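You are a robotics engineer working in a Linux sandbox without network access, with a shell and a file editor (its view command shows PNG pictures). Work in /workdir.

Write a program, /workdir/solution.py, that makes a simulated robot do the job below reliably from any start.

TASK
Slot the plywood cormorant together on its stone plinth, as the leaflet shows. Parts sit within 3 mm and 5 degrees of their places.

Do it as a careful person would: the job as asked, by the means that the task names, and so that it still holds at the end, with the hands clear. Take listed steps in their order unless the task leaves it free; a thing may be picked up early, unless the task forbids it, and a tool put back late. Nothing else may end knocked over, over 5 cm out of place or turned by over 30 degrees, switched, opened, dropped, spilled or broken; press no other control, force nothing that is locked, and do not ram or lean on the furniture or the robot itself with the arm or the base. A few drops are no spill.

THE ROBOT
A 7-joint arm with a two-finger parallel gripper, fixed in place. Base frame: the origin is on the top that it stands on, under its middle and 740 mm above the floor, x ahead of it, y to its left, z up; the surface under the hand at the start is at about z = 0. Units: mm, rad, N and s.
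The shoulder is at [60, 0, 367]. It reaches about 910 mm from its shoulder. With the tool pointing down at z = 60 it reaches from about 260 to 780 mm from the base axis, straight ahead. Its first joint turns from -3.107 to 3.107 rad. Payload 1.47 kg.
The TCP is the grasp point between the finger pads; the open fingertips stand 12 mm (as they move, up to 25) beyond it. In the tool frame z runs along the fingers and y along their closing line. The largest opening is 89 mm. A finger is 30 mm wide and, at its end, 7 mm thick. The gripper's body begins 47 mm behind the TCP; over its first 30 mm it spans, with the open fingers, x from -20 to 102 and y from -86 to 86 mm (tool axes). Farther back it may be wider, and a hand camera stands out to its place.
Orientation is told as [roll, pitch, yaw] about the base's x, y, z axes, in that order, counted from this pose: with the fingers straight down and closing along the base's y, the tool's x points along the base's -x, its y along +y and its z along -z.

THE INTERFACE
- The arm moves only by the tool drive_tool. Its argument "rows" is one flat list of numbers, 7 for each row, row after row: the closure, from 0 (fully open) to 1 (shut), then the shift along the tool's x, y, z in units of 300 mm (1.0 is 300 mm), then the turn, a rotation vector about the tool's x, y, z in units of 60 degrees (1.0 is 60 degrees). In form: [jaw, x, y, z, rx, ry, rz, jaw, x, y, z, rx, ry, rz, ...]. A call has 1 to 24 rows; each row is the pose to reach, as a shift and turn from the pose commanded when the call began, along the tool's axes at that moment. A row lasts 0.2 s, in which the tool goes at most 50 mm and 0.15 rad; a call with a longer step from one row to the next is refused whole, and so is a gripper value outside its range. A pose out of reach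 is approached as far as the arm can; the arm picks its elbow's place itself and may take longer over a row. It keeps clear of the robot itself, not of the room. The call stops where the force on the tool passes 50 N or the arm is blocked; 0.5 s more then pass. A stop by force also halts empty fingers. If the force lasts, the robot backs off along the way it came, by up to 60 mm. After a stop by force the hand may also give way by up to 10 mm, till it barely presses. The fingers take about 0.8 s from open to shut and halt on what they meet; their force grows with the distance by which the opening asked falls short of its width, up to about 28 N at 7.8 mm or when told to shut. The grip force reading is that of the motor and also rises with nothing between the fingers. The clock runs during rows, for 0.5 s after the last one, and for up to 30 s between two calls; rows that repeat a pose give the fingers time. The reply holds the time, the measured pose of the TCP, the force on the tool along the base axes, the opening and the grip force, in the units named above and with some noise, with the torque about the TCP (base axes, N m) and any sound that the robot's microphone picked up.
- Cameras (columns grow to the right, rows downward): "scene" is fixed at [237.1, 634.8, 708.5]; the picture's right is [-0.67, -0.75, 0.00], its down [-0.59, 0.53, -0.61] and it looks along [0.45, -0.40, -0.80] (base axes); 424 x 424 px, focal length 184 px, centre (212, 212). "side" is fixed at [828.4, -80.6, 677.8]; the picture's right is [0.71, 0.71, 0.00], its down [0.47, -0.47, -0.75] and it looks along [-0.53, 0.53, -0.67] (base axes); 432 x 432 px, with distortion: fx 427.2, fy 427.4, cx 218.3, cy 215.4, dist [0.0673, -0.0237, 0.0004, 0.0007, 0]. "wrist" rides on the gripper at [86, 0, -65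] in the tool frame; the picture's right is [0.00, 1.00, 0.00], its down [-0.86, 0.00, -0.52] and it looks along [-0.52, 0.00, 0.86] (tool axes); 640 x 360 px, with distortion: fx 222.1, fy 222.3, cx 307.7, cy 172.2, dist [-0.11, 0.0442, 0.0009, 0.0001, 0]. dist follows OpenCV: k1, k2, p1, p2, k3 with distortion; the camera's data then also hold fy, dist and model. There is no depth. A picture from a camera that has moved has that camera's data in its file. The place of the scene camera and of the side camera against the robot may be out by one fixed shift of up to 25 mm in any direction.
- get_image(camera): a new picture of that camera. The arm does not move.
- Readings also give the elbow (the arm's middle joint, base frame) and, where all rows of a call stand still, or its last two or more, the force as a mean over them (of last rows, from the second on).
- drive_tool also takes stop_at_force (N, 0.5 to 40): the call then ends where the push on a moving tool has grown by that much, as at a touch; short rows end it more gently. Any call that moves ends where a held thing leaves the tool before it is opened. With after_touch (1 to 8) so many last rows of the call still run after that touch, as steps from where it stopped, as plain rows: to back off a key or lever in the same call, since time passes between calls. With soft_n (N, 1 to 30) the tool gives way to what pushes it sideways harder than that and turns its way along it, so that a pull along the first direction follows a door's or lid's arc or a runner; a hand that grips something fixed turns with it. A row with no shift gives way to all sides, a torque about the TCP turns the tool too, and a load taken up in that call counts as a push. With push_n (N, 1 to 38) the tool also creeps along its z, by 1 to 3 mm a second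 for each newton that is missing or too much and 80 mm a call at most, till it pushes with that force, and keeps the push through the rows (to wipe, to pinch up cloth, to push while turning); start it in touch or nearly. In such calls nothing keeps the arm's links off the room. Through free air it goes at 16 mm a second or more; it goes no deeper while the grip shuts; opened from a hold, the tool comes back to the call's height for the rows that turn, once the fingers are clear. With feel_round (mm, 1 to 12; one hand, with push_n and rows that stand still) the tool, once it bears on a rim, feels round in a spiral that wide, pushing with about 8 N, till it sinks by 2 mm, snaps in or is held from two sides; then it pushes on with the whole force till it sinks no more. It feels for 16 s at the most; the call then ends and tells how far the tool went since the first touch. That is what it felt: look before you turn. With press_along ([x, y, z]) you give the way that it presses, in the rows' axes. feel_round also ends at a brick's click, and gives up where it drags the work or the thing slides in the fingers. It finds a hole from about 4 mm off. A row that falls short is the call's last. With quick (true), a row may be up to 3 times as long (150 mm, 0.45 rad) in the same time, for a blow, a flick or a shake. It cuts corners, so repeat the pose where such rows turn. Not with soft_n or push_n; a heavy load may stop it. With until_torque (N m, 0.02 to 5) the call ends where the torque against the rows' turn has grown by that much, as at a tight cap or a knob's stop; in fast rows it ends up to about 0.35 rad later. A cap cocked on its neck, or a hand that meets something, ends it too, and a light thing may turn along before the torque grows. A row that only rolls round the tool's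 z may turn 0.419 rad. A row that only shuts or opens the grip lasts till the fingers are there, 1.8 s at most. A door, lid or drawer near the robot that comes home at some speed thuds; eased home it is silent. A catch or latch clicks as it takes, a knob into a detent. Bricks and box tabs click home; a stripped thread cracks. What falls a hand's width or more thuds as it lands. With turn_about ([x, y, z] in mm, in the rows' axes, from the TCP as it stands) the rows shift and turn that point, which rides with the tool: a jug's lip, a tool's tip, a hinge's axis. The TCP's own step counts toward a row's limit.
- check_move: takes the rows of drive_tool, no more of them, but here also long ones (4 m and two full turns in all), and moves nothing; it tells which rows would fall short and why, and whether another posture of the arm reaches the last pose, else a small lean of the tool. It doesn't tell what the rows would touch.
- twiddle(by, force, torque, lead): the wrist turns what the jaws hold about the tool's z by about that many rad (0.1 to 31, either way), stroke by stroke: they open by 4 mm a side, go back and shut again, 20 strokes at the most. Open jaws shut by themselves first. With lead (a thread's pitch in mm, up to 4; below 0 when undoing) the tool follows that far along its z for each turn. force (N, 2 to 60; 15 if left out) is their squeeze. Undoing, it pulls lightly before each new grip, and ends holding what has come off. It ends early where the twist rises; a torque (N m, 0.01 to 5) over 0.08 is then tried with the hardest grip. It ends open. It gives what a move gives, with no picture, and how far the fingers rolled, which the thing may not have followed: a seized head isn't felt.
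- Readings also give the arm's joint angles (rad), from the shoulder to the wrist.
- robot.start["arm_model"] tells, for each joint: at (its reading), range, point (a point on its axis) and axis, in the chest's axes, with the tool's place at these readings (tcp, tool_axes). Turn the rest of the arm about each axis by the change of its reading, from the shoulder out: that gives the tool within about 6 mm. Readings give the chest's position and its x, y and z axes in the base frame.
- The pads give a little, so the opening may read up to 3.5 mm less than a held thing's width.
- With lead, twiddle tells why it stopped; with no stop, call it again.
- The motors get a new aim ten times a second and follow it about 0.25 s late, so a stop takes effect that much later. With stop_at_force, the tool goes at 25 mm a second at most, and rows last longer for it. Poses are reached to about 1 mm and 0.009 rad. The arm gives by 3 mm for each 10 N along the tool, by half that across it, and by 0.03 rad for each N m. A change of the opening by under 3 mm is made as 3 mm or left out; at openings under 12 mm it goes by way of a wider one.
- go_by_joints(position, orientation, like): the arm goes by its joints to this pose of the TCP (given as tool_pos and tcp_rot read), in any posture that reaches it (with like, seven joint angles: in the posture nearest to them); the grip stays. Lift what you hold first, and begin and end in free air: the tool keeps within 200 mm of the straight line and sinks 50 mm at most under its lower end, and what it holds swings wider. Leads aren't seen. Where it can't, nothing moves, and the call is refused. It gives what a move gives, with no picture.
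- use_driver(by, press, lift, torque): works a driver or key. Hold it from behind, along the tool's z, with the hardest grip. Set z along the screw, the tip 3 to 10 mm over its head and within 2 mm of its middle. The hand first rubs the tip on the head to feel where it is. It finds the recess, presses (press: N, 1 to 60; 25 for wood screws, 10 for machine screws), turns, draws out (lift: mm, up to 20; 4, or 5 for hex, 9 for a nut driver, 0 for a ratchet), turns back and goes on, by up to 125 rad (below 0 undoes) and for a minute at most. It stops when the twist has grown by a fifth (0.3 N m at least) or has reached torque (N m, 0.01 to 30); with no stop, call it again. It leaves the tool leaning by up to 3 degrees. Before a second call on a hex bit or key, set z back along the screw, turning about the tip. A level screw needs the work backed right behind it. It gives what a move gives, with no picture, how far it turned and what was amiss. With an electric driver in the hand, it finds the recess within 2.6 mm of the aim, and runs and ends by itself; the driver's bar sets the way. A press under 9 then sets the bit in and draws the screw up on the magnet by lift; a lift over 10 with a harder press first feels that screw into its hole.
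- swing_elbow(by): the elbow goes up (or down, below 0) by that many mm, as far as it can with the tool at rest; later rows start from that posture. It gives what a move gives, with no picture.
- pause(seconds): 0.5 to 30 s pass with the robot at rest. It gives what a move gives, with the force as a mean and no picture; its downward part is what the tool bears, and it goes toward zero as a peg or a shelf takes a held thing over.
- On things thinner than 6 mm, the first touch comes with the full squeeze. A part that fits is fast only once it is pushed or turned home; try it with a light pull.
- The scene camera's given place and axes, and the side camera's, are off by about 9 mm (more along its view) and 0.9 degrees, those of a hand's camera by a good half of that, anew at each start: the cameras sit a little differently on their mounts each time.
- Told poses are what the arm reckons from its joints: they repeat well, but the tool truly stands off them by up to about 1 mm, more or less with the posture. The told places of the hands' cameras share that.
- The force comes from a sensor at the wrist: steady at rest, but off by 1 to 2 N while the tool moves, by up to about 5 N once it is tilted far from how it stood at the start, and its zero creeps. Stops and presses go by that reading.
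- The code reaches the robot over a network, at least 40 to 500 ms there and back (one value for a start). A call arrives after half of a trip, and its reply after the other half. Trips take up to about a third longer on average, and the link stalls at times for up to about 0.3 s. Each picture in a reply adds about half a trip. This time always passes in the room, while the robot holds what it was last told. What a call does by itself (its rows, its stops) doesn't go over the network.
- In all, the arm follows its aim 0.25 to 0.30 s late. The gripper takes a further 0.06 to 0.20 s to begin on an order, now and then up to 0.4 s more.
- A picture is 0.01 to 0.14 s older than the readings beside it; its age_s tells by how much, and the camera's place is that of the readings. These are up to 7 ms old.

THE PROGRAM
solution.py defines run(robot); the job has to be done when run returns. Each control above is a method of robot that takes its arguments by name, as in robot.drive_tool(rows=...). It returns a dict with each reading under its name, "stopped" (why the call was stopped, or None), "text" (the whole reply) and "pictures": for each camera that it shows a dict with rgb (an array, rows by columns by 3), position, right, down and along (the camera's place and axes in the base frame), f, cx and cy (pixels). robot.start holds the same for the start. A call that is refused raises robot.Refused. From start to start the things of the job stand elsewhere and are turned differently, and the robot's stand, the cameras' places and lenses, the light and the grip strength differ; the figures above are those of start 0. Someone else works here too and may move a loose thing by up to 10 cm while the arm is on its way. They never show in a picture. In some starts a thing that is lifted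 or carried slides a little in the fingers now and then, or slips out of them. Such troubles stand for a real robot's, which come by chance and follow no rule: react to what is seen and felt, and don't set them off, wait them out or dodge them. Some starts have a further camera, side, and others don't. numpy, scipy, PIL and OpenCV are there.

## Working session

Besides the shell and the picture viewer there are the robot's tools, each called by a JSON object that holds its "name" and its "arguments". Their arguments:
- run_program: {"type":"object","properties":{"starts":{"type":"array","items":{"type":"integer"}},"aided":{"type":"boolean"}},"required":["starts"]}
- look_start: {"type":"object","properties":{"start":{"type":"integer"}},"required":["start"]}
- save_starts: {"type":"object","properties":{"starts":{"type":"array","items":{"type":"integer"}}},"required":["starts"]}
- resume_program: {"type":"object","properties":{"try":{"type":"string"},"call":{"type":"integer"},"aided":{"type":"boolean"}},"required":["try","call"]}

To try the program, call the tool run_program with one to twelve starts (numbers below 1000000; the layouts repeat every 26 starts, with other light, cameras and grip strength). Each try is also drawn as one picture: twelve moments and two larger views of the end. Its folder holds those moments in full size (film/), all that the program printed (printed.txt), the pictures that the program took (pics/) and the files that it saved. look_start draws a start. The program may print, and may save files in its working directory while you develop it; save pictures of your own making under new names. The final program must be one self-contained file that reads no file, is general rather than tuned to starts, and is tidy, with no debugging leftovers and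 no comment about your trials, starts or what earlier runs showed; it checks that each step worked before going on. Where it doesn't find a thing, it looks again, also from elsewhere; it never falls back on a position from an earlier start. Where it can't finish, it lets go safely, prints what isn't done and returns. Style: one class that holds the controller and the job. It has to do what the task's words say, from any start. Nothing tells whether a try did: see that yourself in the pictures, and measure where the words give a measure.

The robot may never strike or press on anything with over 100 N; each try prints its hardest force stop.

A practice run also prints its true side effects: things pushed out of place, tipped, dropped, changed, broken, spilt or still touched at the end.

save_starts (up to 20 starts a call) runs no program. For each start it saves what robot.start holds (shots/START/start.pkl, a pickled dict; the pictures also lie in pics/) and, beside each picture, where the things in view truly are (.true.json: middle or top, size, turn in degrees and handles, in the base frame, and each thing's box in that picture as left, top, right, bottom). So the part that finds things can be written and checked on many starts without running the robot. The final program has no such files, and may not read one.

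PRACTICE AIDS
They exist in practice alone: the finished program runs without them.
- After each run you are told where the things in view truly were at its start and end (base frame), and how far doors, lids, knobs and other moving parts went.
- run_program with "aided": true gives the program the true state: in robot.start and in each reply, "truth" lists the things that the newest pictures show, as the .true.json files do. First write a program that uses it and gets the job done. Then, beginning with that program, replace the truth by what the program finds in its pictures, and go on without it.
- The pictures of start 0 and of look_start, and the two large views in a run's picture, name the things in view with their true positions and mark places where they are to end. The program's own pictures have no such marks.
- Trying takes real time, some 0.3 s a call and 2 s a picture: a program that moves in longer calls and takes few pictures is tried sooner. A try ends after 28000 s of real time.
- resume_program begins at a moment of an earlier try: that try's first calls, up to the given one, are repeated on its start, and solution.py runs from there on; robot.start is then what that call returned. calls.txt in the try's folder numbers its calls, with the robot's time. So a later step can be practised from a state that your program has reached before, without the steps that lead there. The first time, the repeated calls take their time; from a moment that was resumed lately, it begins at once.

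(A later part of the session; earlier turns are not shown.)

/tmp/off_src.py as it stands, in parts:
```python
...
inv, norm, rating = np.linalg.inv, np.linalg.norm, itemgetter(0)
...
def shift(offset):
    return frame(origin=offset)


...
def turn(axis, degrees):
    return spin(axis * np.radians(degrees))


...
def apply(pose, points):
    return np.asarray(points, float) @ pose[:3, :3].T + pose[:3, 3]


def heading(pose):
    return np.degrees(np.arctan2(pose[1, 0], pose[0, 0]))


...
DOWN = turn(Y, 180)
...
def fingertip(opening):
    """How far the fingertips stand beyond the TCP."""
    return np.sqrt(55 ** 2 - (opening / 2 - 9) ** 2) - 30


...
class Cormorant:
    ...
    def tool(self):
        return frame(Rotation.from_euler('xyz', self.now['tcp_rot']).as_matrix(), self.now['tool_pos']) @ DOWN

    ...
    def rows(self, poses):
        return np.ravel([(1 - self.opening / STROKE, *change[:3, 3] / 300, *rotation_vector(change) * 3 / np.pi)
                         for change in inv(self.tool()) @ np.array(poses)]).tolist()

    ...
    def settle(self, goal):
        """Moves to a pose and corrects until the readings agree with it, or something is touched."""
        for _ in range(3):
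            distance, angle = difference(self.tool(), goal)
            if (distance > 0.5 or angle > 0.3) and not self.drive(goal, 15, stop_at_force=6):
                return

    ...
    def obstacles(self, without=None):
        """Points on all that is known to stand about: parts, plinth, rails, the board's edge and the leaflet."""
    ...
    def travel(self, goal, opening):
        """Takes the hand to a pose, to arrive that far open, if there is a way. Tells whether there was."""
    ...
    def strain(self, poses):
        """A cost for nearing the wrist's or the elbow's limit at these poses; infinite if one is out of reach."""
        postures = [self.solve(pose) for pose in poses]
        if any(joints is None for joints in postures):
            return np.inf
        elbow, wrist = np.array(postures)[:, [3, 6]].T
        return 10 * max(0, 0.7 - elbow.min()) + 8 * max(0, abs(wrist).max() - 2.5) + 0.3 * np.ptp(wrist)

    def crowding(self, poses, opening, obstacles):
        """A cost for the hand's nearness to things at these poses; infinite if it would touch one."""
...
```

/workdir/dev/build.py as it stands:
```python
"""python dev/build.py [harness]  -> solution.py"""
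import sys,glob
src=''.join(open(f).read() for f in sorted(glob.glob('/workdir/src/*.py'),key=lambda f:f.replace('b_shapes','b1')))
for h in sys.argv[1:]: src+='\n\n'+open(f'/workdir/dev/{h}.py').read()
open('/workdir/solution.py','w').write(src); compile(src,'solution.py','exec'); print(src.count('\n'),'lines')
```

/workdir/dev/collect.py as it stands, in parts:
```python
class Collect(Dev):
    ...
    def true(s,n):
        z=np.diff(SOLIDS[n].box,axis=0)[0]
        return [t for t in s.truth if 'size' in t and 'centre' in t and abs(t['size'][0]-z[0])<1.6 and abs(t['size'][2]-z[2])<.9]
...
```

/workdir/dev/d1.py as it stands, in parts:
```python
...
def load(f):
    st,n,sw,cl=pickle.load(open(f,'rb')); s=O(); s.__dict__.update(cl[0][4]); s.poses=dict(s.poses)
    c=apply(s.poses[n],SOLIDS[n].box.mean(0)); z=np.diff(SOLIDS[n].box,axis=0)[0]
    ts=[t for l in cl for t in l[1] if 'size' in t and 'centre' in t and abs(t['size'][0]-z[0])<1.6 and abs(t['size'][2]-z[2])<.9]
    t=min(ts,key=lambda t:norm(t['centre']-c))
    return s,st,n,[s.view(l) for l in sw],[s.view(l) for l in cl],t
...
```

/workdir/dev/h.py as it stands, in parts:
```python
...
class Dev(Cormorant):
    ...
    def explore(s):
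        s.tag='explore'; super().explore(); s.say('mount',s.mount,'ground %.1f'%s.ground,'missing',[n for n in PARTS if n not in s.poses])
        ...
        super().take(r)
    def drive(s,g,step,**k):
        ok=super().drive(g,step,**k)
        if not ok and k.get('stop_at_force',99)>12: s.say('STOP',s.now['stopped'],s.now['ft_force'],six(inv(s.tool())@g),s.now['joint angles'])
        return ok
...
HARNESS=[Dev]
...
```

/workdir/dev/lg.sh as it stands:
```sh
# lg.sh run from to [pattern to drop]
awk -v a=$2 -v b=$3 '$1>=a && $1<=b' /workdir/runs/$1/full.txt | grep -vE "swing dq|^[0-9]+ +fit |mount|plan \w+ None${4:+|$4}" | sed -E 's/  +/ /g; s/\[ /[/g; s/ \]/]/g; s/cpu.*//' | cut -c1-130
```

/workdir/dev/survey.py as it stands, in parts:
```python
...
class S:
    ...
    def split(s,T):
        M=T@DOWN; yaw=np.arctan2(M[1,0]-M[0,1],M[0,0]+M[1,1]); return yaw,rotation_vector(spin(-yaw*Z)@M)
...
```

View /workdir/runs/026_start22/film.png

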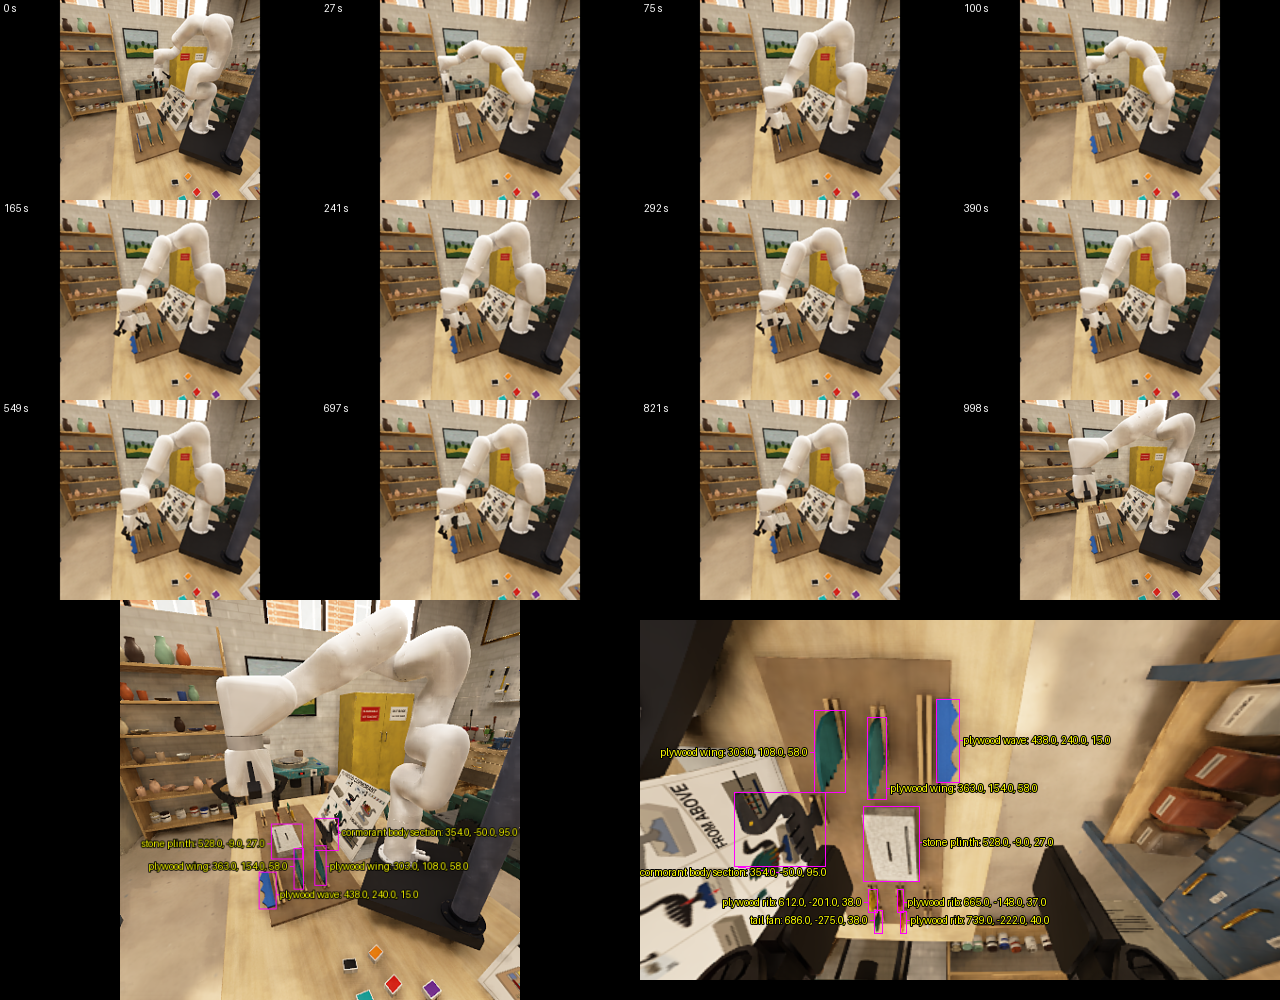

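```bash
cd /workdir && cat > dev/sl.py <<'EOF'
import sys,glob,re,collections
C=collections.Counter(); rows=[]
for f in sorted(sum((glob.glob(f'/workdir/runs/{a}*/full.txt') for a in sys.argv[1:]),[])):
    L=[re.sub(r'\s+',' ',l).replace('[ ','[').replace(' ]',']').split() for l in open(f)]; L=[l for l in L if len(l)>1]
    kind='top'; out=[]; cur=None
    for i,w in enumerate(L):
        if w[1]=='plan' and cur is None: kind='top'
        if w[1]=='TRANSFER': kind=w[3].rstrip('0123456789')+' t'+w[5]
        if w[1]=='picked': cur=[kind,w[2],int(w[0]),0]
        if w[1]=='peck' and cur: cur[3]+=1
        if w[1]=='SETBACK':
            m=' '.join(w[2:])
            if 'slipped' in m:
                k=cur[0] if cur else kind; ph='lift' if not cur or int(w[0])-cur[2]<=3 else 'peck' if cur[3] else 'carry'
                out.append((k,w[3],'SLIP '+ph)); cur=None
            elif 'missed' in m or 'met some' in m: out.append((kind,w[-2],'MISS' if 'missed' in m else 'MET'))
            elif 'DROP' in m: cur=None
        if w[1] in('located','INSPECT') and cur: out.append((cur[0],cur[1],'ok')); cur=None
    slippery=any(k=='top' and 'SLIP' in r for k,n,r in out)
    for k,n,r in out: C[(slippery,k.split()[0],r)]+=1; rows.append((k,n,r))
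for s in (True,False):
  for k in sorted({k for _,k,_ in C}): print('slippery' if s else 'calm',k,{r:c for (a,b,r),c in C.items() if (a,b)==(s,k)})
D=collections.defaultdict(collections.Counter)
for k,n,r in rows:
    if k.startswith('edge'): D[n.rstrip('12'),'t<10' if int(k.split('t')[-1])<10 else 't<45' if int(k.split('t')[-1])<45 else 't>45'][r]+=1
for k in sorted(D): print(k,dict(D[k]))
EOF
python dev/sl.py 019 02
```

```text
slippery edge>board {'SLIP carry': 3, 'ok': 32, 'MISS': 4, 'SLIP lift': 2}
slippery edge>foot {'ok': 19, 'SLIP carry': 5, 'MISS': 8, 'SLIP lift': 6, 'MET': 2}
slippery edge>rack {'SLIP lift': 8, 'SLIP carry': 2, 'SLIP peck': 4, 'ok': 20, 'MISS': 3, 'MET': 6}
slippery face>board {'ok': 2}
slippery face>rack {'SLIP carry': 1}
slippery top {'ok': 138, 'SLIP carry': 7, 'SLIP lift': 29, 'SLIP peck': 2, 'MET': 1}
calm edge>board {'SLIP carry': 3, 'SLIP lift': 19, 'ok': 7}
calm edge>foot {'SLIP carry': 1, 'MISS': 2, 'ok': 10, 'SLIP lift': 1}
calm edge>rack {'ok': 13, 'SLIP peck': 1, 'MISS': 2, 'SLIP carry': 1, 'SLIP lift': 1}
calm face>board {}
calm face>rack {'ok': 2}
calm top {'ok': 260}
('body', 't<45') {'SLIP carry': 2, 'ok': 2}
('body', 't>45') {'ok': 2}
('brown', 't<10') {'ok': 6}
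('brown', 't<45') {'SLIP peck': 1, 'MISS': 7, 'SLIP carry': 2, 'ok': 3}
('brown', 't>45') {'ok': 4, 'SLIP lift': 1, 'MET': 1, 'MISS': 1, 'SLIP carry': 1}
('orange', 't<10') {'ok': 5}
('orange', 't<45') {'ok': 5, 'SLIP carry': 1}
('orange', 't>45') {'ok': 3}
('red', 't<45') {'ok': 6, 'SLIP lift': 1}
('tail', 't<45') {'MISS': 1, 'ok': 4, 'SLIP lift': 18}
('tail', 't>45') {'ok': 2, 'MET': 2}
('wave', 't<10') {'ok': 1}
('wave', 't<45') {'ok': 5, 'SLIP carry': 2, 'SLIP lift': 2, 'MISS': 1}
('wave', 't>45') {'SLIP peck': 1, 'ok': 3}
('white', 't<10') {'SLIP lift': 1, 'ok': 2}
('white', 't<45') {'ok': 10, 'SLIP lift': 1}
('white', 't>45') {'ok': 7}
('wing', 't<45') {'ok': 7, 'SLIP lift': 7, 'MET': 4, 'MISS': 2, 'SLIP peck': 1}
('wing', 't>45') {'ok': 4}
('yellow', 't<10') {'SLIP carry': 2, 'ok': 5}
('yellow', 't<45') {'SLIP carry': 4, 'ok': 13, 'MISS': 6, 'MET': 1, 'SLIP lift': 5}
('yellow', 't>45') {'SLIP lift': 1, 'SLIP carry': 1, 'SLIP peck': 2, 'ok': 2, 'MISS': 1}
```

```bash
cd /workdir && bash dev/lg.sh 026_start23 380 2400 "barred|no route|survey" | awk '$2!="peck" || !p {print} {p=($2=="peck")}' | cut -c1-125 | sed -E 's/SETBACK the/!/; s/the commanded.*//; s/exit \[0. 0. 45.\]//' | head -120
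```

```text
380 peck 11.3 rise 0.0 at [0.6 -0.] [-0.9 -0.1 -11.5] tilt 0 
409 INSPECT body True [-0.8 -0.5 -0.2] tilt 0
418 located white [0.5 1. -0.5] tilt 0 est tilt 0 lean 0 [300.1 108.7 21.4]
418 plan white rise 0.0 [-28.8 0. 41.4 -25.1 0. 178.2] 
434 picked white 6.1 [-0.6 -0.1 0.2] tilt 1
452 peck 0.3 rise 0.0 at [0.4 -0.3] [-0.9 0. 0.6] tilt 1 
464 INSPECT white True [0.5 -0.6 -0.6] tilt 0
475 located yellow [-0.1 0.2 0.] tilt 0 est tilt 0 lean 0 [195. -41.1 24.3]
475 plan yellow rise 18.1 [-0. 0. 61.7 0. -0. 0.] 
491 picked yellow 6.1 [0.1 1.1 -0.1] tilt 0
491 stopped stopped in row 8: the held thing left the tool; 
493 ! yellow part slipped out of the fingers
543 located yellow [-0.1 -1. -0.] tilt 106 est tilt 106 lean 74 [178.4 -64.9 11.4]
543 plan yellow rise 0.4 [0. 21.2 25.8 -87.3 -87.3 -55.6] 
543 TRANSFER yellow edge>board90 tilts 9 25 open 72 
591 picked yellow 60.0 [0.9 -0.6 0.2] tilt 107
611 peck 2.0 rise 0.4 at [0.1 2.1] [-0.3 -1. 0.4] tilt 91 
639 located yellow [0.2 -0.7 0.2] tilt 90 est tilt 90 lean 90 [-350.6 50.6 3.7]
639 plan yellow rise 0.0 [-5.2 22.3 27.1 -75.6 1.3 48.8] 
639 TRANSFER yellow edge>foot30 tilts 32 62 open 68 
668 picked yellow 56.2 [1. -0.4 0.3] tilt 90
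685 peck 2.3 rise 0.0 at [-1.4 0.7] [1.2 -0.9 -0.7] tilt 30 
700 ! yellow part is not where it seemed to be
746 located yellow [0.1 -0.6 0.5] tilt 145 est tilt 146 lean 0 [-467.8 -125.5 15.8]
746 plan yellow rise 0.0 [-29. 20.3 18.9 64.7 -97.5 -86.] 
746 TRANSFER yellow edge>rack60 tilts 50 49 open 55 
770 picked yellow 43.7 [0.6 -0.2 2.] tilt 143
778 regrip [1. -0.6 1.5] tilt 57 -> [0.8 -0.7 -0.6] tilt 57
787 peck 11.8 rise 0.0 at [-10.8 -0.2] [0.9 -1.7 -0.7] tilt 56 
882 located yellow [0.1 -0.1 0.6] tilt 94 est tilt 94 lean 69 [-235.8 152.3 2.3]
882 plan yellow rise 0.0 [-6.7 22.4 28.6 -73.8 4.6 51.5] 
882 TRANSFER yellow edge>foot30 tilts 24 61 open 67 
910 stopped stopped in row 3: the held thing left the tool; 
912 ! yellow part slipped out of the fingers
966 located yellow [0.6 0.1 1.1] tilt 91 est tilt 91 lean 71 [-254.3 156.3 1.1]
966 plan yellow rise 0.0 [-8.3 23. 34.5 -63.4 21.4 64.9] 
966 TRANSFER yellow edge>foot0 tilts 28 63 open 63 
997 STOP None [0.4, -1.0, -0.2] [-0.9 -3.3 -6.4 -0. -0. 0.] [1.306, 0.74, 0.026, 1.766, 0.586, 0.887, 1.471]
997 ! fingers missed the yellow part
1016 located yellow [0.5 0. 0.4] tilt 88 est tilt 88 lean 71 [-258.7 156.7 1.1]
1016 plan yellow rise 0.0 [-8.3 23. 34.5 -63.4 21.4 64.9] 
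1016 TRANSFER yellow edge>foot0 tilts 25 63 open 63 
1048 STOP None [0.0, -1.2, -0.1] [-2.2 -2. -4.8 -0.1 -0. -0.] [1.386, 0.681, -0.026, 1.868, 0.663, 0.78, 1.56]
1048 ! fingers missed the yellow part
1065 located yellow [0.7 -0.6 -0.1] tilt 86 est tilt 86 lean 72 [-263.3 158.8 0.7]
1065 plan yellow rise 0.0 [0. 21.8 28.6 -45.2 45.2 81.5] 
1065 TRANSFER yellow edge>foot0 tilts 32 58 open 71 
1093 stopped stopped in row 5: the held thing left the tool; 
1094 ! yellow part slipped out of the fingers
1157 located yellow [-0.3 0.8 0.2] tilt 86 est tilt 86 lean 72 [-267.6 158.2 0.7]
1157 plan yellow rise 0.0 [8.3 -23. 34.5 23.1 68.3 -95.] 
1157 TRANSFER yellow edge>foot0 tilts 23 63 open 63 
1196 ! fingers missed the yellow part
1218 located yellow [-0. 1.1 -0.] tilt 84 est tilt 84 lean 74 [-275.3 161.7 -0.1]
1218 plan yellow rise 0.0 [14.9 -21.7 32.4 68.5 14.7 58.8] 
1218 TRANSFER yellow edge>foot30 tilts 34 48 open 65 
1251 stopped stopped in row 4: the held thing left the tool; 
1252 ! yellow part slipped out of the fingers
1321 located yellow [-6.1 3. -71.5] tilt 90 est tilt 87 lean 76 [-274.4 170. -1.4]
1321 plan yellow rise 0.0 [0. -21. 34. 31.3 -31.3 86.] 
1321 TRANSFER yellow edge>foot0 tilts 49 40 open 71 
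1361 ! fingers missed the yellow part
1387 located yellow [0.2 -0.6 0.7] tilt 90 est tilt 90 lean 90 [-344. 189.1 -8.4]
1387 plan yellow rise 0.0 [8.9 22.7 32.1 -12.2 78. 99.7] 
1387 TRANSFER yellow edge>foot30 tilts 32 59 open 65 
1427 stopped stopped in row 4: the held thing left the tool; 
1428 ! yellow part slipped out of the fingers
1495 located yellow [-0.1 -0.6 0.6] tilt 90 est tilt 90 lean 90 [-348.8 190.1 -8.4]
1495 plan yellow rise 0.0 [-14. 21.7 27.4 32.8 -88.5 -98.6] 
1495 TRANSFER yellow edge>rack60 tilts 50 43 open 65 
1545 picked yellow 53.6 [1.6 -0.4 0.4] tilt 90
1555 regrip [3.2 -1.1 -0.8] tilt 62 -> [1.7 -1.7 0.3] tilt 62
1563 peck 11.9 rise 0.0 at [-10.2 -0.] [1.9 -2. 1.] tilt 62 
1581 stopped stopped in row 13: the held thing left the tool; 
1584 ! yellow part slipped out of the fingers
1655 located yellow [-0.8 -0.2 0.7] tilt 145 est tilt 145 lean 0 [-225.7 69.5 28.4]
1655 plan yellow rise 1.7 [4.6 19.3 8.1 -109.1 102.1 12.4] 
1655 TRANSFER yellow edge>board90 tilts 34 62 open 69 
1698 picked yellow 57.8 [0.6 -0.7 0.] tilt 142
1716 peck 2.7 rise 1.7 at [0.2 2.6] [1.2 -0.7 -0.1] tilt 90 
1719 STOP None [0.7, -0.6, 0.7] [-0.3 0.8 -31. 0.2 0.1 -0.1] [1.471, 1.634, 0.489, 0.419, -0.145, 2.155, -2.724]
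1748 located yellow [0.5 -0.9 0.1] tilt 90 est tilt 90 lean 90 [-349.2 50.5 3.9]
1748 plan yellow rise 0.0 [-8.9 22.7 32.1 -70.1 11. 56.7] 
1748 TRANSFER yellow edge>foot30 tilts 32 59 open 65 
1788 HARD stopped in row 2: the force on the tool passed its limit at 50 N (the readings are from af [0.1, -1.7, 0.8] pick_ye
1793 ! fingers missed the yellow part
1817 located yellow [0.7 -0.8 0.1] tilt 90 est tilt 90 lean 90 [-352.6 61.4 3.8]
1817 plan yellow rise 0.0 [-6.7 22.4 28.6 -73.8 4.6 51.5] 
1817 TRANSFER yellow edge>foot30 tilts 32 61 open 67 
1856 picked yellow 55.9 [1.1 -0.3 0.9] tilt 90
1872 peck 2.0 rise 0.0 at [-0.6 -0.2] [1.9 -0.9 -1.] tilt 30 
1892 located yellow [-0.6 0. 1.2] tilt 168 est tilt 168 lean 0 [-456.9 -73.2 15.7]
1892 plan yellow rise 0.0 [-1.8 20.1 17.3 -107.9 117. 49.2] 
1892 TRANSFER yellow edge>board168 tilts 34 34 open 72 
1924 REFUSED [1.672, 0.115, 0.113, 2.653, -0.035, 0.375, 0.244] [1.9 0.6 0. 2. 0.3 1.1 0.2]
1939 picked yellow 59.7 [-0.5 -0.7 0.6] tilt 169
1939 stopped stopped in row 8: the held thing left the tool; 
1942 ! yellow part slipped out of the fingers
1998 located yellow [0.6 0.2 1.1] tilt 168 est tilt 168 lean 1 [-439.8 -42.4 15.6]
1998 plan yellow rise 1.4 [5.9 -20.3 14.5 103.6 87.7 -3.3] 
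1998 TRANSFER yellow edge>board90 tilts 38 56 open 70 
2044 picked yellow 58.1 [0.4 1. 0.7] tilt 168
2061 peck 2.4 rise 1.4 at [-0.6 -2.4] [-1.3 0.4 1.2] tilt 94 
2087 located yellow [0. 0.7 -0.1] tilt 90 est tilt 90 lean 90 [-351.1 72.9 3.7]
2087 plan yellow rise 0.0 [-8.9 -22.7 32.1 70.1 11. -56.7] 
2087 TRANSFER yellow edge>foot30 tilts 32 59 open 65 
2126 picked yellow 54.7 [-0.1 0.6 -1.2] tilt 90
2151 peck 2.1 rise 0.0 at [-1. -0.1] [2. 1.4 -1.2] tilt 29 
2168 located yellow [0.6 -0.8 0.] tilt 0 est tilt 0 lean 0 [-314.6 -93. 24.3]
2168 plan yellow rise 18.1 [0. -0. 61.7 0. -0. 180.] 
2188 picked yellow 6.1 [0.7 -0.8 -0.5] tilt 0
2209 peck 18.3 rise 18.1 at [-0.3 0.5] [-0.4 -0.8 -0.5] tilt 1 
2220 INSPECT yellow True [0.4 -0.5 -0.4] tilt 0
2231 located orange [0.2 0.1 0.] tilt 0 est tilt 0 lean 0 [299.4 33.7 25.9]
2231 plan orange rise 14.3 [0. -0. 65.7 0. -0. 180.] 
2245 picked orange 6.1 [0.2 -0.9 0.4] tilt 0
2251 DROP orange 1.00 [338.6 407.3 213.9]
2251 SETBACK DROP orange
2301 located orange [1. 0.7 -0.] tilt 110 est tilt 110 lean 68 [-61.3 -104.1 14.5]
2301 plan orange rise 0.0 [-0.3 -20.1 27.5 90. 79.1 -45.3] 
```

```bash
cd /workdir && bash dev/lg.sh 026_start23 778 880 "barred|no route|survey" | grep peck | cut -c1-80; bash dev/lg.sh 026_start24 100 1500 "barred|no route|survey" | sed -E 's/SETBACK the/!/; s/the commanded.*//; s/exit \[0. 0. 45.\]//; s/rise 0.0//' | grep -v " plan " | head -90 | cut -c1-110
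```

```text
787 peck 11.8 rise 0.0 at [-10.8 -0.2] [0.9 -1.7 -0.7] tilt 56 
793 peck 11.8 rise 0.0 at [-10.3 -0.8] [1.1 -1. -0.3] tilt 56 
798 peck 11.7 rise 0.0 at [-10.1 1.2] [0.9 -2.1 -0.5] tilt 55 
805 peck 11.6 rise 0.0 at [-10.1 -1.7] [-0.1 -2. 0.] tilt 55 
811 peck 11.4 rise 0.0 at [-10. 2.] [0.7 -2.9 -0.3] tilt 55 
817 peck 11.4 rise 0.0 at [-10. -0.4] [0.8 -3.5 0.] tilt 54 
822 peck 11.3 rise 0.0 at [-9.5 -0.4] [0.3 -3.5 -0.7] tilt 54 
828 peck 11.2 rise 0.0 at [-9.5 2.8] [0.2 -3.8 -0.7] tilt 54 
836 peck 11.3 rise 0.0 at [-10. -3.] [0.1 -4. -1.] tilt 54 
841 peck 10.7 rise 0.0 at [-9.6 -3.6] [0.1 -4.1 -0.3] tilt 53 
848 peck 10.6 rise 0.0 at [-8.9 3.1] [-0.4 -4.9 -0.3] tilt 53 
854 peck 10.2 rise 0.0 at [-9. 1.5] [-0.4 -5.5 0.3] tilt 52 
859 peck 10.2 rise 0.0 at [-8.9 1.7] [-0.4 -5.6 0.3] tilt 52 
147 located wave [-0.7 -0.7 0.5] tilt 113 est tilt 111 lean 69 [209. -90.7 12.5]
147 TRANSFER wave edge>rack90 tilts 31 61 open 39 
176 stopped stopped in row 3: the held thing left the tool; 
176 ! wave part slipped out of the fingers
229 located wave [-0.6 -1.1 0.1] tilt 90 est tilt 88 lean 88 [212.3 -98.1 14.9]
229 TRANSFER wave edge>rack90 tilts 56 35 open 37 
279 picked wave 26.5 [-1.3 -0.9 -3.2] tilt 92
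287 regrip [-0.3 -2. -4.] tilt 93 -> [-1.2 -1.2 4.] tilt 93
294 peck 12.5  at [12.6 0.5] [-1.4 -1.7 5.2] tilt 94 
299 peck 12.6  at [12.5 -0.6] [-1.5 -2.7 4.2] tilt 93 
304 peck 12.3  at [12.4 0.4] [-1.4 -2.2 4.2] tilt 93 
310 peck 12.5  at [12.6 -2.2] [-1.6 -2.5 5.3] tilt 93 
316 peck 12.6  at [12.4 2.1] [-1.4 -3.1 4.6] tilt 93 
321 peck 12.3  at [12.3 0.8] [-1.4 -3.4 5.1] tilt 93 
326 peck 12.5  at [12.5 -0.8] [-1.6 -3.9 5.1] tilt 93 
332 peck 12.5  at [12.7 2.1] [-1.5 -4.7 5.1] tilt 93 
338 peck 12.5  at [12.5 -3.] [-1.6 -5.2 5.] tilt 93 
343 peck 12.7  at [12.6 -2.9] [-1.5 -4.6 5.6] tilt 93 
350 peck 12.6  at [12.7 3.] [-1.7 -5.5 5.4] tilt 92 
355 peck 12.3  at [12.3 2.1] [-1.4 -5.3 5.2] tilt 92 
360 peck 12.6  at [12.6 0.5] [-1.6 -5.9 5.3] tilt 92 
386 located wave [0.4 0.5 -0.4] tilt 89 est tilt 89 lean 80 [247.7 -185.3 3.5]
386 TRANSFER wave edge>rack90 tilts 40 40 open 36 
426 picked wave 25.0 [-0.7 1.4 1.3] tilt 90
433 regrip [0.3 1.7 0.5] tilt 90 -> [1. 0.9 0.1] tilt 90
439 peck 12.1  at [-12.2 -0.3] [1.1 0.7 0.6] tilt 90 
443 peck 11.9  at [-12. -1.3] [0.9 1. 0.6] tilt 90 
449 peck 12.1  at [-12.2 1.5] [1.1 0.3 -0.] tilt 90 
454 peck 11.9  at [-11.8 -1.5] [0.9 -0.2 0.3] tilt 89 
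460 peck 12.1  at [-12.2 2.3] [1.1 0.2 -0.2] tilt 90 
465 peck 11.9  at [-12. -0.1] [0.9 -0.3 0.3] tilt 90 
469 peck 11.7  at [-11.8 -0.2] [0.9 -0.7 0.1] tilt 89 
475 peck 12.1  at [-12.1 1.9] [1. -0.1 0.4] tilt 90 
480 peck 11.8  at [-11.7 -2.] [0.8 -0.5 0.5] tilt 89 
486 peck 11.4  at [-11.4 -3.2] [0.4 -0.6 -0.1] tilt 90 
492 peck 11.5  at [-11.7 3.1] [0.7 -0.5 0.8] tilt 90 
497 peck 12.0  at [-11.9 1.1] [0.9 -0.7 -0.4] tilt 89 
503 peck 11.3  at [-11.3 -3.3] [0.3 -1.2 0.1] tilt 90 
530 located wave [0.8 -0.4 -0.6] tilt 92 est tilt 92 lean 24 [236. -138. 78.1]
560 picked wave 5.9 [0.4 0.5 0.1] tilt 92
572 stopped stopped in row 7: the held thing left the tool; 
574 ! wave part slipped out of the fingers
618 located wave [-0.9 0.7 1.1] tilt 144 est tilt 144 lean 36 [-1.2 -96.8 21.]
618 TRANSFER wave edge>rack90 tilts 65 40 open 37 
658 picked wave 25.7 [-0.5 0.4 -0.4] tilt 148
665 regrip [0.6 1. 1.8] tilt 91 -> [1.3 2.4 2.9] tilt 91
671 peck 12.8  at [-12.8 -0.5] [1.8 2.4 2.5] tilt 91 
676 peck 12.5  at [-12.5 -0.8] [1.5 1.3 2.6] tilt 91 
680 peck 12.9  at [-12.9 0.8] [1.9 1.2 2.5] tilt 91 
686 peck 12.5  at [-12.4 -1.4] [1.5 0.6 2.4] tilt 90 
691 peck 12.7  at [-12.7 1.9] [1.7 1.5 2.3] tilt 90 
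696 peck 12.6  at [-12.8 -0.] [1.8 1.2 1.9] tilt 90 
701 peck 12.6  at [-12.6 -0.1] [1.6 0.7 2.7] tilt 90 
707 peck 12.4  at [-12.5 2.5] [1.6 1. 2.] tilt 90 
713 peck 12.7  at [-12.6 -2.4] [1.6 0.1 2.2] tilt 90 
718 peck 12.2  at [-12.3 -3.6] [1.4 -0.2 2.4] tilt 90 
724 peck 12.7  at [-12.6 4.2] [1.6 0.1 2.3] tilt 90 
730 peck 12.4  at [-12.6 0.9] [1.5 -0.5 2.7] tilt 90 
736 peck 12.2  at [-12.2 -2.8] [1.1 -1.5 1.7] tilt 90 
763 located wave [-0.3 -0.6 0.3] tilt 90 est tilt 89 lean 80 [243.6 -182.1 3.3]
763 TRANSFER wave edge>rack90 tilts 40 40 open 36 
805 ! fingers missed the wave part
826 located wave [0.4 0.5 0.2] tilt 90 est tilt 92 lean 84 [179.4 -200. -1.3]
826 TRANSFER wave edge>rack90 tilts 26 58 open 36 
873 picked wave 25.4 [-0.6 0.7 1.3] tilt 91
880 regrip [1.9 1.2 1.2] tilt 90 -> [0.8 0. 1.] tilt 90
887 peck 11.3  at [-11.4 0.1] [0.4 0.4 1.4] tilt 90 
892 peck 0.2  at [-0.3 -0.8] [0.3 0. 0.7] tilt 90 
927 located wave [0.6 -0.1 0.6] tilt 90 est tilt 90 lean 7 [240.4 -100.9 75.5]
954 picked wave 5.9 [1.1 0.8 1.1] tilt 90
954 stopped stopped in row 13: the held thing left the tool; 
958 ! wave part slipped out of the fingers
1004 located wave [-0.9 -0.7 0.3] tilt 90 est tilt 90 lean 84 [152.9 -66.2 11.7]
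1004 TRANSFER wave edge>rack90 tilts 44 40 open 36 
1043 picked wave 25.4 [-0.3 -0.5 0.6] tilt 89
1053 regrip [-0.9 0.5 1.] tilt 90 -> [-1.8 -2.8 1.2] tilt 90
1060 peck 9.5  at [-9.5 -0.3] [-1.5 -2.4 0.9] tilt 90 
1065 peck 9.4  at [-9.4 -1.5] [-1.6 -2.4 1.] tilt 90 
1070 peck 9.4  at [-9.3 1.3] [-1.7 -1.7 1.4] tilt 90 
1076 peck 9.2  at [-9.3 -1.3] [-1.7 -1.9 1.1] tilt 90 
1081 peck 9.6  at [-9.6 2.1] [-1.4 -1.3 1.5] tilt 90 
1087 peck 9.5  at [-9.5 0.2] [-1.4 -1.3 1.1] tilt 90 
1092 peck 9.5  at [-9.5 -1.1] [-1.6 -0.7 1.1] tilt 90 
1097 peck 9.3  at [-9.3 3.4] [-1.7 -1. 0.7] tilt 90 
1103 peck 9.2  at [-9.2 -2.7] [-1.8 -0.5 1.3] tilt 90 
1108 peck 9.0  at [-9. -3.6] [-1. -0.3 1.2] tilt 90 
1115 peck 0.6  at [-0.6 3.8] [-1.5 -0. 1.5] tilt 90 
1146 located wave [0.7 0.7 0.2] tilt 90 est tilt 90 lean 77 [240.1 -150.9 7.8]
1146 TRANSFER wave edge>rack90 tilts 37 40 open 36 
1189 stopped stopped in row 10: the held thing left the tool; 
```

```bash
cd /workdir && cat > dev/oc.py <<'EOF'
import sys,glob,re,collections
R=collections.defaultdict(list)
for f in sorted(sum((glob.glob(f'/workdir/runs/{a}*/full.txt') for a in sys.argv[1:]),[])):
    L=[re.sub(r'\s+',' ',l).replace('[ ','[').replace(' ]',']').split() for l in open(f)]; L=[l for l in L if len(l)>1]
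    cur=None
    for w in L:
        if w[1]=='TRANSFER': cur=[w[2].rstrip('12'),w[3],[]]
        if cur and w[1]=='peck': cur[2].append(float(w[2]))
        if cur and w[1] in('located','SETBACK'):
            if cur[2] and 'board' not in cur[1]: R[cur[1],cur[0]].append('%d:%.0f>%s'%(len(cur[2]),cur[2][-1],'t%s/l%s'%(w[w.index('est')+2],w[w.index('lean')+1]) if w[1]=='located' else w[5]))
            cur=None
for k in sorted(R): print(*k,*R[k])
EOF
python dev/oc.py 019 02; bash dev/lg.sh 026_start17 1650 2400 "barred|no route|survey" | sed -E 's/SETBACK the/!/; s/the commanded.*//; s/exit \[0. 0. 45.\]//; s/rise 0.0//' | cut -c1-110 | head -48
```

```text
edge>foot0 brown 1:4>t0/l0 1:2>t0/l0
edge>foot0 orange 1:2>t0/l0 1:0>t0/l0 1:2>t0/l0 1:1>t0/l0
edge>foot0 red 1:7>t0/l0 1:-1>t0/l0 1:2>t0/l0
edge>foot0 tail 1:-0>t0/l0
edge>foot0 white 1:-1>t0/l0 1:-0>t0/l0 1:1>t0/l0 1:1>t0/l0 1:1>t0/l0 1:-0>t0/l0
edge>foot0 yellow 1:1>t0/l0 1:0>t0/l0 1:2>t0/l0
edge>foot30 brown 1:0>t41/l2 1:2>t0/l0 1:7>t66/l2 1:2>t0/l0
edge>foot30 orange 1:1>t0/l0
edge>foot30 yellow 1:4>t0/l0 1:2>is 1:2>t168/l0 1:2>t0/l0 1:2>t0/l0
edge>rack0 white 8:11>t112/l68 1:6>t0/l0
edge>rack0 yellow 3:0>t0/l0 1:2>t0/l0
edge>rack101 wing 3:1>t148/l0
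edge>rack3 body 1:1>t0/l0 2:1>t3/l3 1:0>t0/l0
edge>rack30 brown 3:10>slipped
edge>rack30 orange 1:-0>t0/l0
edge>rack30 white 8:11>t91/l89
edge>rack30 yellow 6:11>slipped
edge>rack5 wing 3:1>t0/l0 1:3>t7/l7 13:11>t4/l4 13:11>t89/l89 12:8>t90/l90 13:11>t102/l78 1:-0>t7/l7 1:1>t0/l0 13:10>t89/l89 2:11>slipped
edge>rack60 brown 13:11>t93/l65
edge>rack60 white 8:9>t102/l63 3:17>t95/l70 8:2>t57/l1
edge>rack60 yellow 13:10>t94/l69 4:12>slipped
edge>rack70 tail 1:6>t72/l1 1:3>t71/l1
edge>rack90 wave 8:13>slipped 4:0>t90/l77 13:13>t89/l80 13:11>t92/l24 13:12>t89/l80 2:0>t90/l7 11:1>t90/l77 13:11>t92/l21
face>rack30 brown 2:3>t0/l0
face>rack60 brown 2:0>t67/l0
1664 picked brown 6.1 [-0.6 0.8 0.5] tilt 0
1686 peck 12.8 rise 12.6 at [0.7 0.] [0.8 -1.9 0.3] tilt 0 
1700 INSPECT brown True [-0.5 -1.7 -0.5] tilt 0
1710 located tail [-1.2 -0.1 0.] tilt 0 est tilt 0 lean 0 [299.5 -41.2 27.7]
1710 plan tail  [-0. 0. 57.7 0. -0. 0.] 
1726 picked tail 6.1 [-1.3 -0.1 -0.2] tilt 0
1743 peck 0.2  at [0.1 0.1] [0.5 -2.2 0.2] tilt 1 
1760 INSPECT tail True [0.1 -2. 0.] tilt 0
1777 located wing1 [-1.4 1.1 0.] tilt 0 est tilt 0 lean 0 [-234. 34.9 42.]
1777 plan wing1  [-8. -0. 78.7 0. -0. 180.] 
1793 picked wing1 6.1 [-1.6 0. -0.6] tilt 0
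1812 peck 0.1  at [0.8 0.1] [-1.3 -0.1 -0.2] tilt 0 
1824 INSPECT wing1 True [0.4 0. 0.1] tilt 1
1838 located wing2 [-0.2 0.7 0.] tilt 0 est tilt 0 lean 0 [-243.9 -40. 42.]
1838 plan wing2  [-8. 0. 78.7 0. -0. 0.] 
1858 picked wing2 6.1 [-0.4 -0.4 -0.1] tilt 0
1858 stopped stopped in row 8: the held thing left the tool; 
1860 ! wing2 part slipped out of the fingers
1918 located wing2 [0.3 0.8 1.] tilt 98 est tilt 97 lean 83 [-243.2 -83.3 10.4]
1918 plan wing2  [21.1 -19.9 33.8 -44.4 116.5 -109.6] 
1918 TRANSFER wing2 edge>rack74 tilts 31 62 open 81 
1954 stopped stopped in row 4: the held thing left the tool; 
1956 ! wing2 part slipped out of the fingers
2020 located wing2 [-0.6 0.3 1.7] tilt 98 est tilt 97 lean 83 [-238.3 -85.6 10.]
2020 plan wing2 rise 3.1 [11.7 -18.7 35.7 -50. 119.3 -109.5] 
2020 TRANSFER wing2 edge>rack74 tilts 31 64 open 86 
2063 ! fingers met something beside the wing2 part
2094 located wing2 [-0.5 0.3 1.8] tilt 98 est tilt 97 lean 83 [-238.2 -85.6 10.]
2094 plan wing2 rise 3.1 [11.7 -18.7 35.7 -50. 119.3 -109.5] 
2094 TRANSFER wing2 edge>rack74 tilts 31 64 open 86 
2132 ! fingers met something beside the wing2 part
2144 located wing2 [-0.6 0.6 1.8] tilt 98 est tilt 97 lean 83 [-238.3 -85.6 10.3]
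2144 plan wing2 rise 3.1 [11.7 -18.7 35.7 -50. 119.3 -109.5] 
2144 TRANSFER wing2 edge>rack74 tilts 31 64 open 86 
2184 ! fingers met something beside the wing2 part
2199 located wing2 [-0.6 0.4 1.6] tilt 98 est tilt 98 lean 82 [-238.3 -85.7 10.1]
2199 plan wing2  [0.8 -17.1 45.8 78.4 -104. 78.2] 
2199 TRANSFER wing2 edge>board90 tilts 18 25 open 89 
2278 stopped stopped in row 6: the held thing left the tool; 
2280 ! wing2 part slipped out of the fingers
2345 located wing2 [-0.8 0.4 1.] tilt 98 est tilt 98 lean 82 [-238.6 -83.4 10.1]
2345 plan wing2 rise 3.1 [11.7 -18.7 35.7 -50. 119.3 -109.5] 
2345 TRANSFER wing2 edge>rack74 tilts 31 64 open 86 
2387 stopped stopped in row 3: the held thing left the tool; 
2388 ! wing2 part slipped out of the fingers
```

```bash
cd /workdir && cat > tmp/t2.py <<'EOF'
import json,glob,numpy as np,re
seen={}
for f in sorted(glob.glob('/workdir/shots/*/pics/*.true.json')):
    st=int(f.split('/')[3]); d=json.load(open(f)); d=d if isinstance(d,list) else d.get('things',d)
    for t in d:
        seen.setdefault(st,{})[t['name']]=t
print(seen[0].get('cormorant leaflet'))
for st in sorted(seen):
    d=seen[st]
    if 'cormorant leaflet' not in d or 'cormorant body section' not in d: continue
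    L,B=d['cormorant leaflet'],d['cormorant body section']; a=np.radians(B['yaw']); u=np.array([np.cos(a),np.sin(a)]); v=np.array([-u[1],u[0]])
    mid=np.array(B['centre'][:2])-95*u-115*v; r=np.array(L['centre'][:2])-mid; dy=(L['yaw']-B['yaw']+180)%360-180
    print(st,'u %.0f v %.0f yaw %.0f near %.0f'%(r@u,r@v,dy,r@v-abs(np.sin(np.radians(dy)))*L['size'][0]/2),end=' | ')
EOF
python tmp/t2.py; grep -E "^(3[0-9][0-9]) +swing" runs/026_start1/full.txt | tail -3; python - <<'EOF'
import pickle
L=pickle.load(open('/workdir/runs/026_start1/log.pkl','rb'))
for l in L[-6:]: print(l[0],l[2]['t'],l[2]['joint angles'])
print(pickle.load(open('/workdir/shots/1/start.pkl','rb'))['arm_model']['range'])
EOF
```

```text
None
1 u -62 v 341 yaw 19 near 273 | 2 u 105 v 360 yaw -11 near 320 | 3 u -42 v 354 yaw 10 near 318 | 4 u -8 v 312 yaw 1 near 308 | 5 u 60 v 283 yaw -4 near 268 | 9 u 9 v 301 yaw 5 near 283 | 10 u 57 v 332 yaw 9 near 299 | 12 u 86 v 359 yaw -4 near 344 | 13 u 75 v 363 yaw -9 near 330 | 14 u -47 v 336 yaw 16 near 278 | 15 u 15 v 297 yaw 1 near 293 | 16 u -9 v 294 yaw -2 near 287 | 17 u -304 v 477 yaw -30 near 372 | 18 u 37 v 287 yaw -2 near 280 | 19 u -4 v 318 yaw 4 near 303 | 20 u -62 v 349 yaw 11 near 309 | 21 u 46 v 286 yaw 7 near 260 | 22 u 9 v 279 yaw -1 near 275 | 24 u -21 v 313 yaw 4 near 298 | 25 u -34 v 358 yaw 9 near 325 | 30 u -8 v 312 yaw 1 near 308 | 34 u 45 v 307 yaw 17 near 246 | 35 u 9 v 301 yaw 5 near 283 | 36 u 57 v 332 yaw 9 near 299 | 37 u -49 v 341 yaw 15 near 287 | 38 u 86 v 359 yaw -4 near 344 | 325    swing dq 0.86 t 2.2 err 0.01 [0.5 0.3]
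330    swing dq 2.97 t 4.8 err 0.03 [0.4 0.3]
364    swing dq 1.30 t 2.4 err 0.04 [0.8 0.2]
loc_body 310.2 [1.658, 0.469, -0.002, 2.054, 0.003, 0.616, 0.869]
loc_body 313.2 [1.644, 0.473, 0.047, 2.047, -0.037, 0.621, -0.637]
loc_body 316.3 [1.686, 0.431, 0.009, 2.115, -0.005, 0.593, -2.227]
loc_body 323.0 [1.66, 0.428, 0.002, 2.124, -0.002, 0.588, 2.454]
loc_body 325.2 [1.576, 0.506, 0.012, 2.089, -0.012, 0.55, 1.597]
loc_body 330.0 [1.787, 0.525, -0.026, 2.056, 0.019, 0.557, -1.386]
[[-3.05433, 3.05433], [-2.02458, 2.05949], [-3.05433, 3.05433], [-0.05236, 3.15905], [-3.05433, 3.05433], [-1.65806, 3.10669], [-3.05433, 3.05433]]
```

```bash
cd /workdir && cat > dev/probe3.py <<'EOF'
class Probe(Dev):
    def build(s):
        s.explore()
        spot=apply(s.board,(0,-118,0)) if apply(inv(s.board),s.poses['body'][:3,3])[1]>0 else apply(s.board,(0,118,0))
        print('ground',s.ground,spot)
        az=heading(s.board)
        for opening in (60,30):
          for lean in (0,10,25,32,50,-25,-32,-50):
            ob=s.obstacles()
            c=[shift(spot)@turn(Z,az+y)@DOWN@turn(Y,lean)@shift((15*np.sign(lean),0,-fingertip(opening))) for y in range(0,360,30)]
            cost=[s.strain([p])+s.crowding([shift(6*Z)@p],opening,ob) for p in c]; p=c[int(np.argmin(cost))]
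            if min(cost)==np.inf or not s.travel(shift(25*Z)@p,opening): print('skip',opening,lean); continue
            s.settle(shift(5*Z)@p); out=[]
            f0=np.array(s.robot.pause(seconds=0.5)['ft_force'])
            for h in np.arange(3,-8,-1.):
                s.drive(shift(h*Z)@p,5); f=np.array(s.now['ft_force'])-f0; out.append('%.1f:%.0f'%((s.tool()-p)[2,3],f[2]))
                if norm(f)>9: break
            print(opening,s.now['width'],lean,*out[-6:])
            s.drive(shift(30*Z)@p,10)
HARNESS.append(Probe)
EOF
python dev/build.py h probe3
```

```text
1591 lines
```

{"name": "run_program", "arguments": {"starts": [0], "aided": true}}

```text
start 0: the program ran to its end; ended at 75 s after 25 calls; force stops 0; side effects: none; picture: runs/027_start0/film.png
truly, at the start (base frame, mm): cormorant body section middle [265.0, 465.0, 95.0], turned 90.0 degrees; plywood rib middle [490.0, 175.0, 31.0], turned 90.0 degrees; plywood rib middle [415.0, 175.0, 37.0], turned 90.0 degrees; plywood rib middle [415.0, 70.0, 40.0], turned 90.0 degrees; plywood rib middle [340.0, 175.0, 38.0], turned 90.0 degrees; plywood rib middle [490.0, 70.0, 33.0], turned 90.0 degrees; tail fan middle [340.0, 70.0, 38.0], turned 90.0 degrees; plywood wing middle [415.0, 602.0, 58.0], turned 90.0 degrees; plywood wing middle [340.0, 612.0, 58.0], turned 90.0 degrees; plywood wave middle [490.0, 610.0, 30.0], turned 90.0 degrees; stone plinth middle [416.0, 370.0, 27.0], turned 90.0 degrees; sculpture board middle [380.0, 370.0, 12.0], turned 90.0 degrees
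truly, at the end (base frame, mm): cormorant body section middle [265.0, 465.0, 95.0], turned 90.0 degrees; plywood rib middle [490.0, 175.0, 31.0], turned 90.0 degrees; plywood rib middle [415.0, 175.0, 37.0], turned 90.0 degrees; plywood rib middle [415.0, 70.0, 40.0], turned 90.0 degrees; plywood rib middle [340.0, 175.0, 38.0], turned 90.0 degrees; plywood rib middle [490.0, 70.0, 33.0], turned 90.0 degrees; tail fan middle [340.0, 70.0, 38.0], turned 90.0 degrees; plywood wing middle [415.0, 602.0, 58.0], turned 90.0 degrees; plywood wing middle [340.0, 612.0, 58.0], turned 90.0 degrees; plywood wave middle [490.0, 610.0, 30.0], turned 90.0 degrees; stone plinth middle [416.0, 370.0, 27.0], turned 90.0 degrees; sculpture board middle [380.0, 370.0, 12.0], turned 90.0 degrees
ground 11.278680685146592 [499.9 369.7  11.3]
Traceback (most recent call last):
  File "solution.py", line 1564, in run
    try: j.build()
         ~~~~~~~^^
  File "solution.py", line 1583, in build
    if min(cost)==np.inf or not s.travel(shift(25*Z)@p,opening): print('skip',opening,lean); continue
                                ~~~~~~~~^^^^^^^^^^^^^^^^^^^^^^^
  File "solution.py", line 629, in travel
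    return (self.swing(last, joints) or self.move(last, via=between[5:-3:5])) and self.move(goal)
                                                                                  ~~~~~~~~~^^^^^^
  File "solution.py", line 526, in move
    if max(difference(self.tool(), goal)) < 1 or self.drive(goal, step, via, **options):
                                                 ~~~~~~~~~~^^^^^^^^^^^^^^^^^^^^^^^^^^^^
TypeError: Dev.drive() takes 3 positional arguments but 4 were given

t 74.5 pics 11 real 114 cpu 41 jams 0
```

```bash
cd /workdir && sed -i 's/def drive(s,g,step,\*\*k):/def drive(s,g,step,via=(),**k):/; s/ok=super().drive(g,step,\*\*k)/ok=super().drive(g,step,via,**k)/' dev/h.py && python dev/build.py h probe3
```

```text
1591 lines
```

{"name": "run_program", "arguments": {"starts": [0], "aided": true}}

```text
start 0: the program ran to its end; ended at 328 s after 207 calls; force stops 0; side effects: none; picture: runs/028_start0/film.png
truly, at the start (base frame, mm): cormorant body section middle [265.0, 465.0, 95.0], turned 90.0 degrees; plywood rib middle [490.0, 175.0, 31.0], turned 90.0 degrees; plywood rib middle [415.0, 175.0, 37.0], turned 90.0 degrees; plywood rib middle [415.0, 70.0, 40.0], turned 90.0 degrees; plywood rib middle [340.0, 175.0, 38.0], turned 90.0 degrees; plywood rib middle [490.0, 70.0, 33.0], turned 90.0 degrees; tail fan middle [340.0, 70.0, 38.0], turned 90.0 degrees; plywood wing middle [415.0, 602.0, 58.0], turned 90.0 degrees; plywood wing middle [340.0, 612.0, 58.0], turned 90.0 degrees; plywood wave middle [490.0, 610.0, 30.0], turned 90.0 degrees; stone plinth middle [416.0, 370.0, 27.0], turned 90.0 degrees; sculpture board middle [380.0, 370.0, 12.0], turned 90.0 degrees
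truly, at the end (base frame, mm): cormorant body section middle [265.0, 465.0, 95.0], turned 90.0 degrees; plywood rib middle [490.0, 175.0, 31.0], turned 90.0 degrees; plywood rib middle [415.0, 175.0, 37.0], turned 90.0 degrees; plywood rib middle [415.0, 70.0, 40.0], turned 90.0 degrees; plywood rib middle [340.0, 175.0, 38.0], turned 90.0 degrees; plywood rib middle [490.0, 70.0, 33.0], turned 90.0 degrees; tail fan middle [340.0, 70.0, 38.0], turned 90.0 degrees; plywood wing middle [415.0, 602.0, 58.0], turned 90.0 degrees; plywood wing middle [340.0, 612.0, 58.0], turned 90.0 degrees; plywood wave middle [490.0, 610.0, 30.0], turned 90.0 degrees; stone plinth middle [416.0, 370.0, 27.0], turned 90.0 degrees; sculpture board middle [380.0, 370.0, 12.0], turned 90.0 degrees; cormorant leaflet middle [57.0, 368.0, 133.0], turned 108.0 degrees
ground 11.10635566600176 [499.8 369.7  11.1]
60 60.8 0 3.3:-0 1.6:-0 1.7:-0 1.1:3 1.0:8 0.9:10
60 63.7 10 3.0:0 1.9:0 1.6:1 1.4:4 1.2:7 -0.0:9
60 56.9 25 3.1:0 2.3:0 1.1:0 1.1:3 1.0:6 1.6:13
60 61.2 32 2.9:0 2.0:0 1.4:1 1.3:4 1.1:8 0.5:11
60 60.8 50 2.6:0 2.9:1 1.8:4 1.6:6 1.5:11
60 58.0 -25 2.4:-0 2.5:-0 1.1:2 0.8:2 0.9:6 1.6:12
60 60.5 -32 3.3:0 1.9:-0 1.3:1 1.3:3 1.2:8 1.0:13
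skip 60 -50
30 29.9 0 2.9:0 1.9:0 1.0:0 1.2:2 1.1:5 1.0:10
30 29.9 10 3.0:-0 1.8:-0 1.3:0 1.1:2 1.1:5 1.1:10
30 29.9 25 3.3:-0 2.0:-0 1.2:1 1.1:2 1.0:6 0.9:12
30 29.9 32 2.6:0 1.2:-0 1.4:0 1.0:2 0.9:6 0.8:12
30 29.5 50 3.1:-0 2.1:-0 1.1:0 1.2:2 1.0:6 1.0:13
30 29.9 -25 2.9:0 1.8:0 1.2:0 1.3:2 1.1:7 1.1:13
30 30.2 -32 3.1:0 1.8:0 1.4:0 1.3:4 1.0:8 1.0:13
skip 30 -50

t 327.8 pics 11 real 512 cpu 41 jams 0
```

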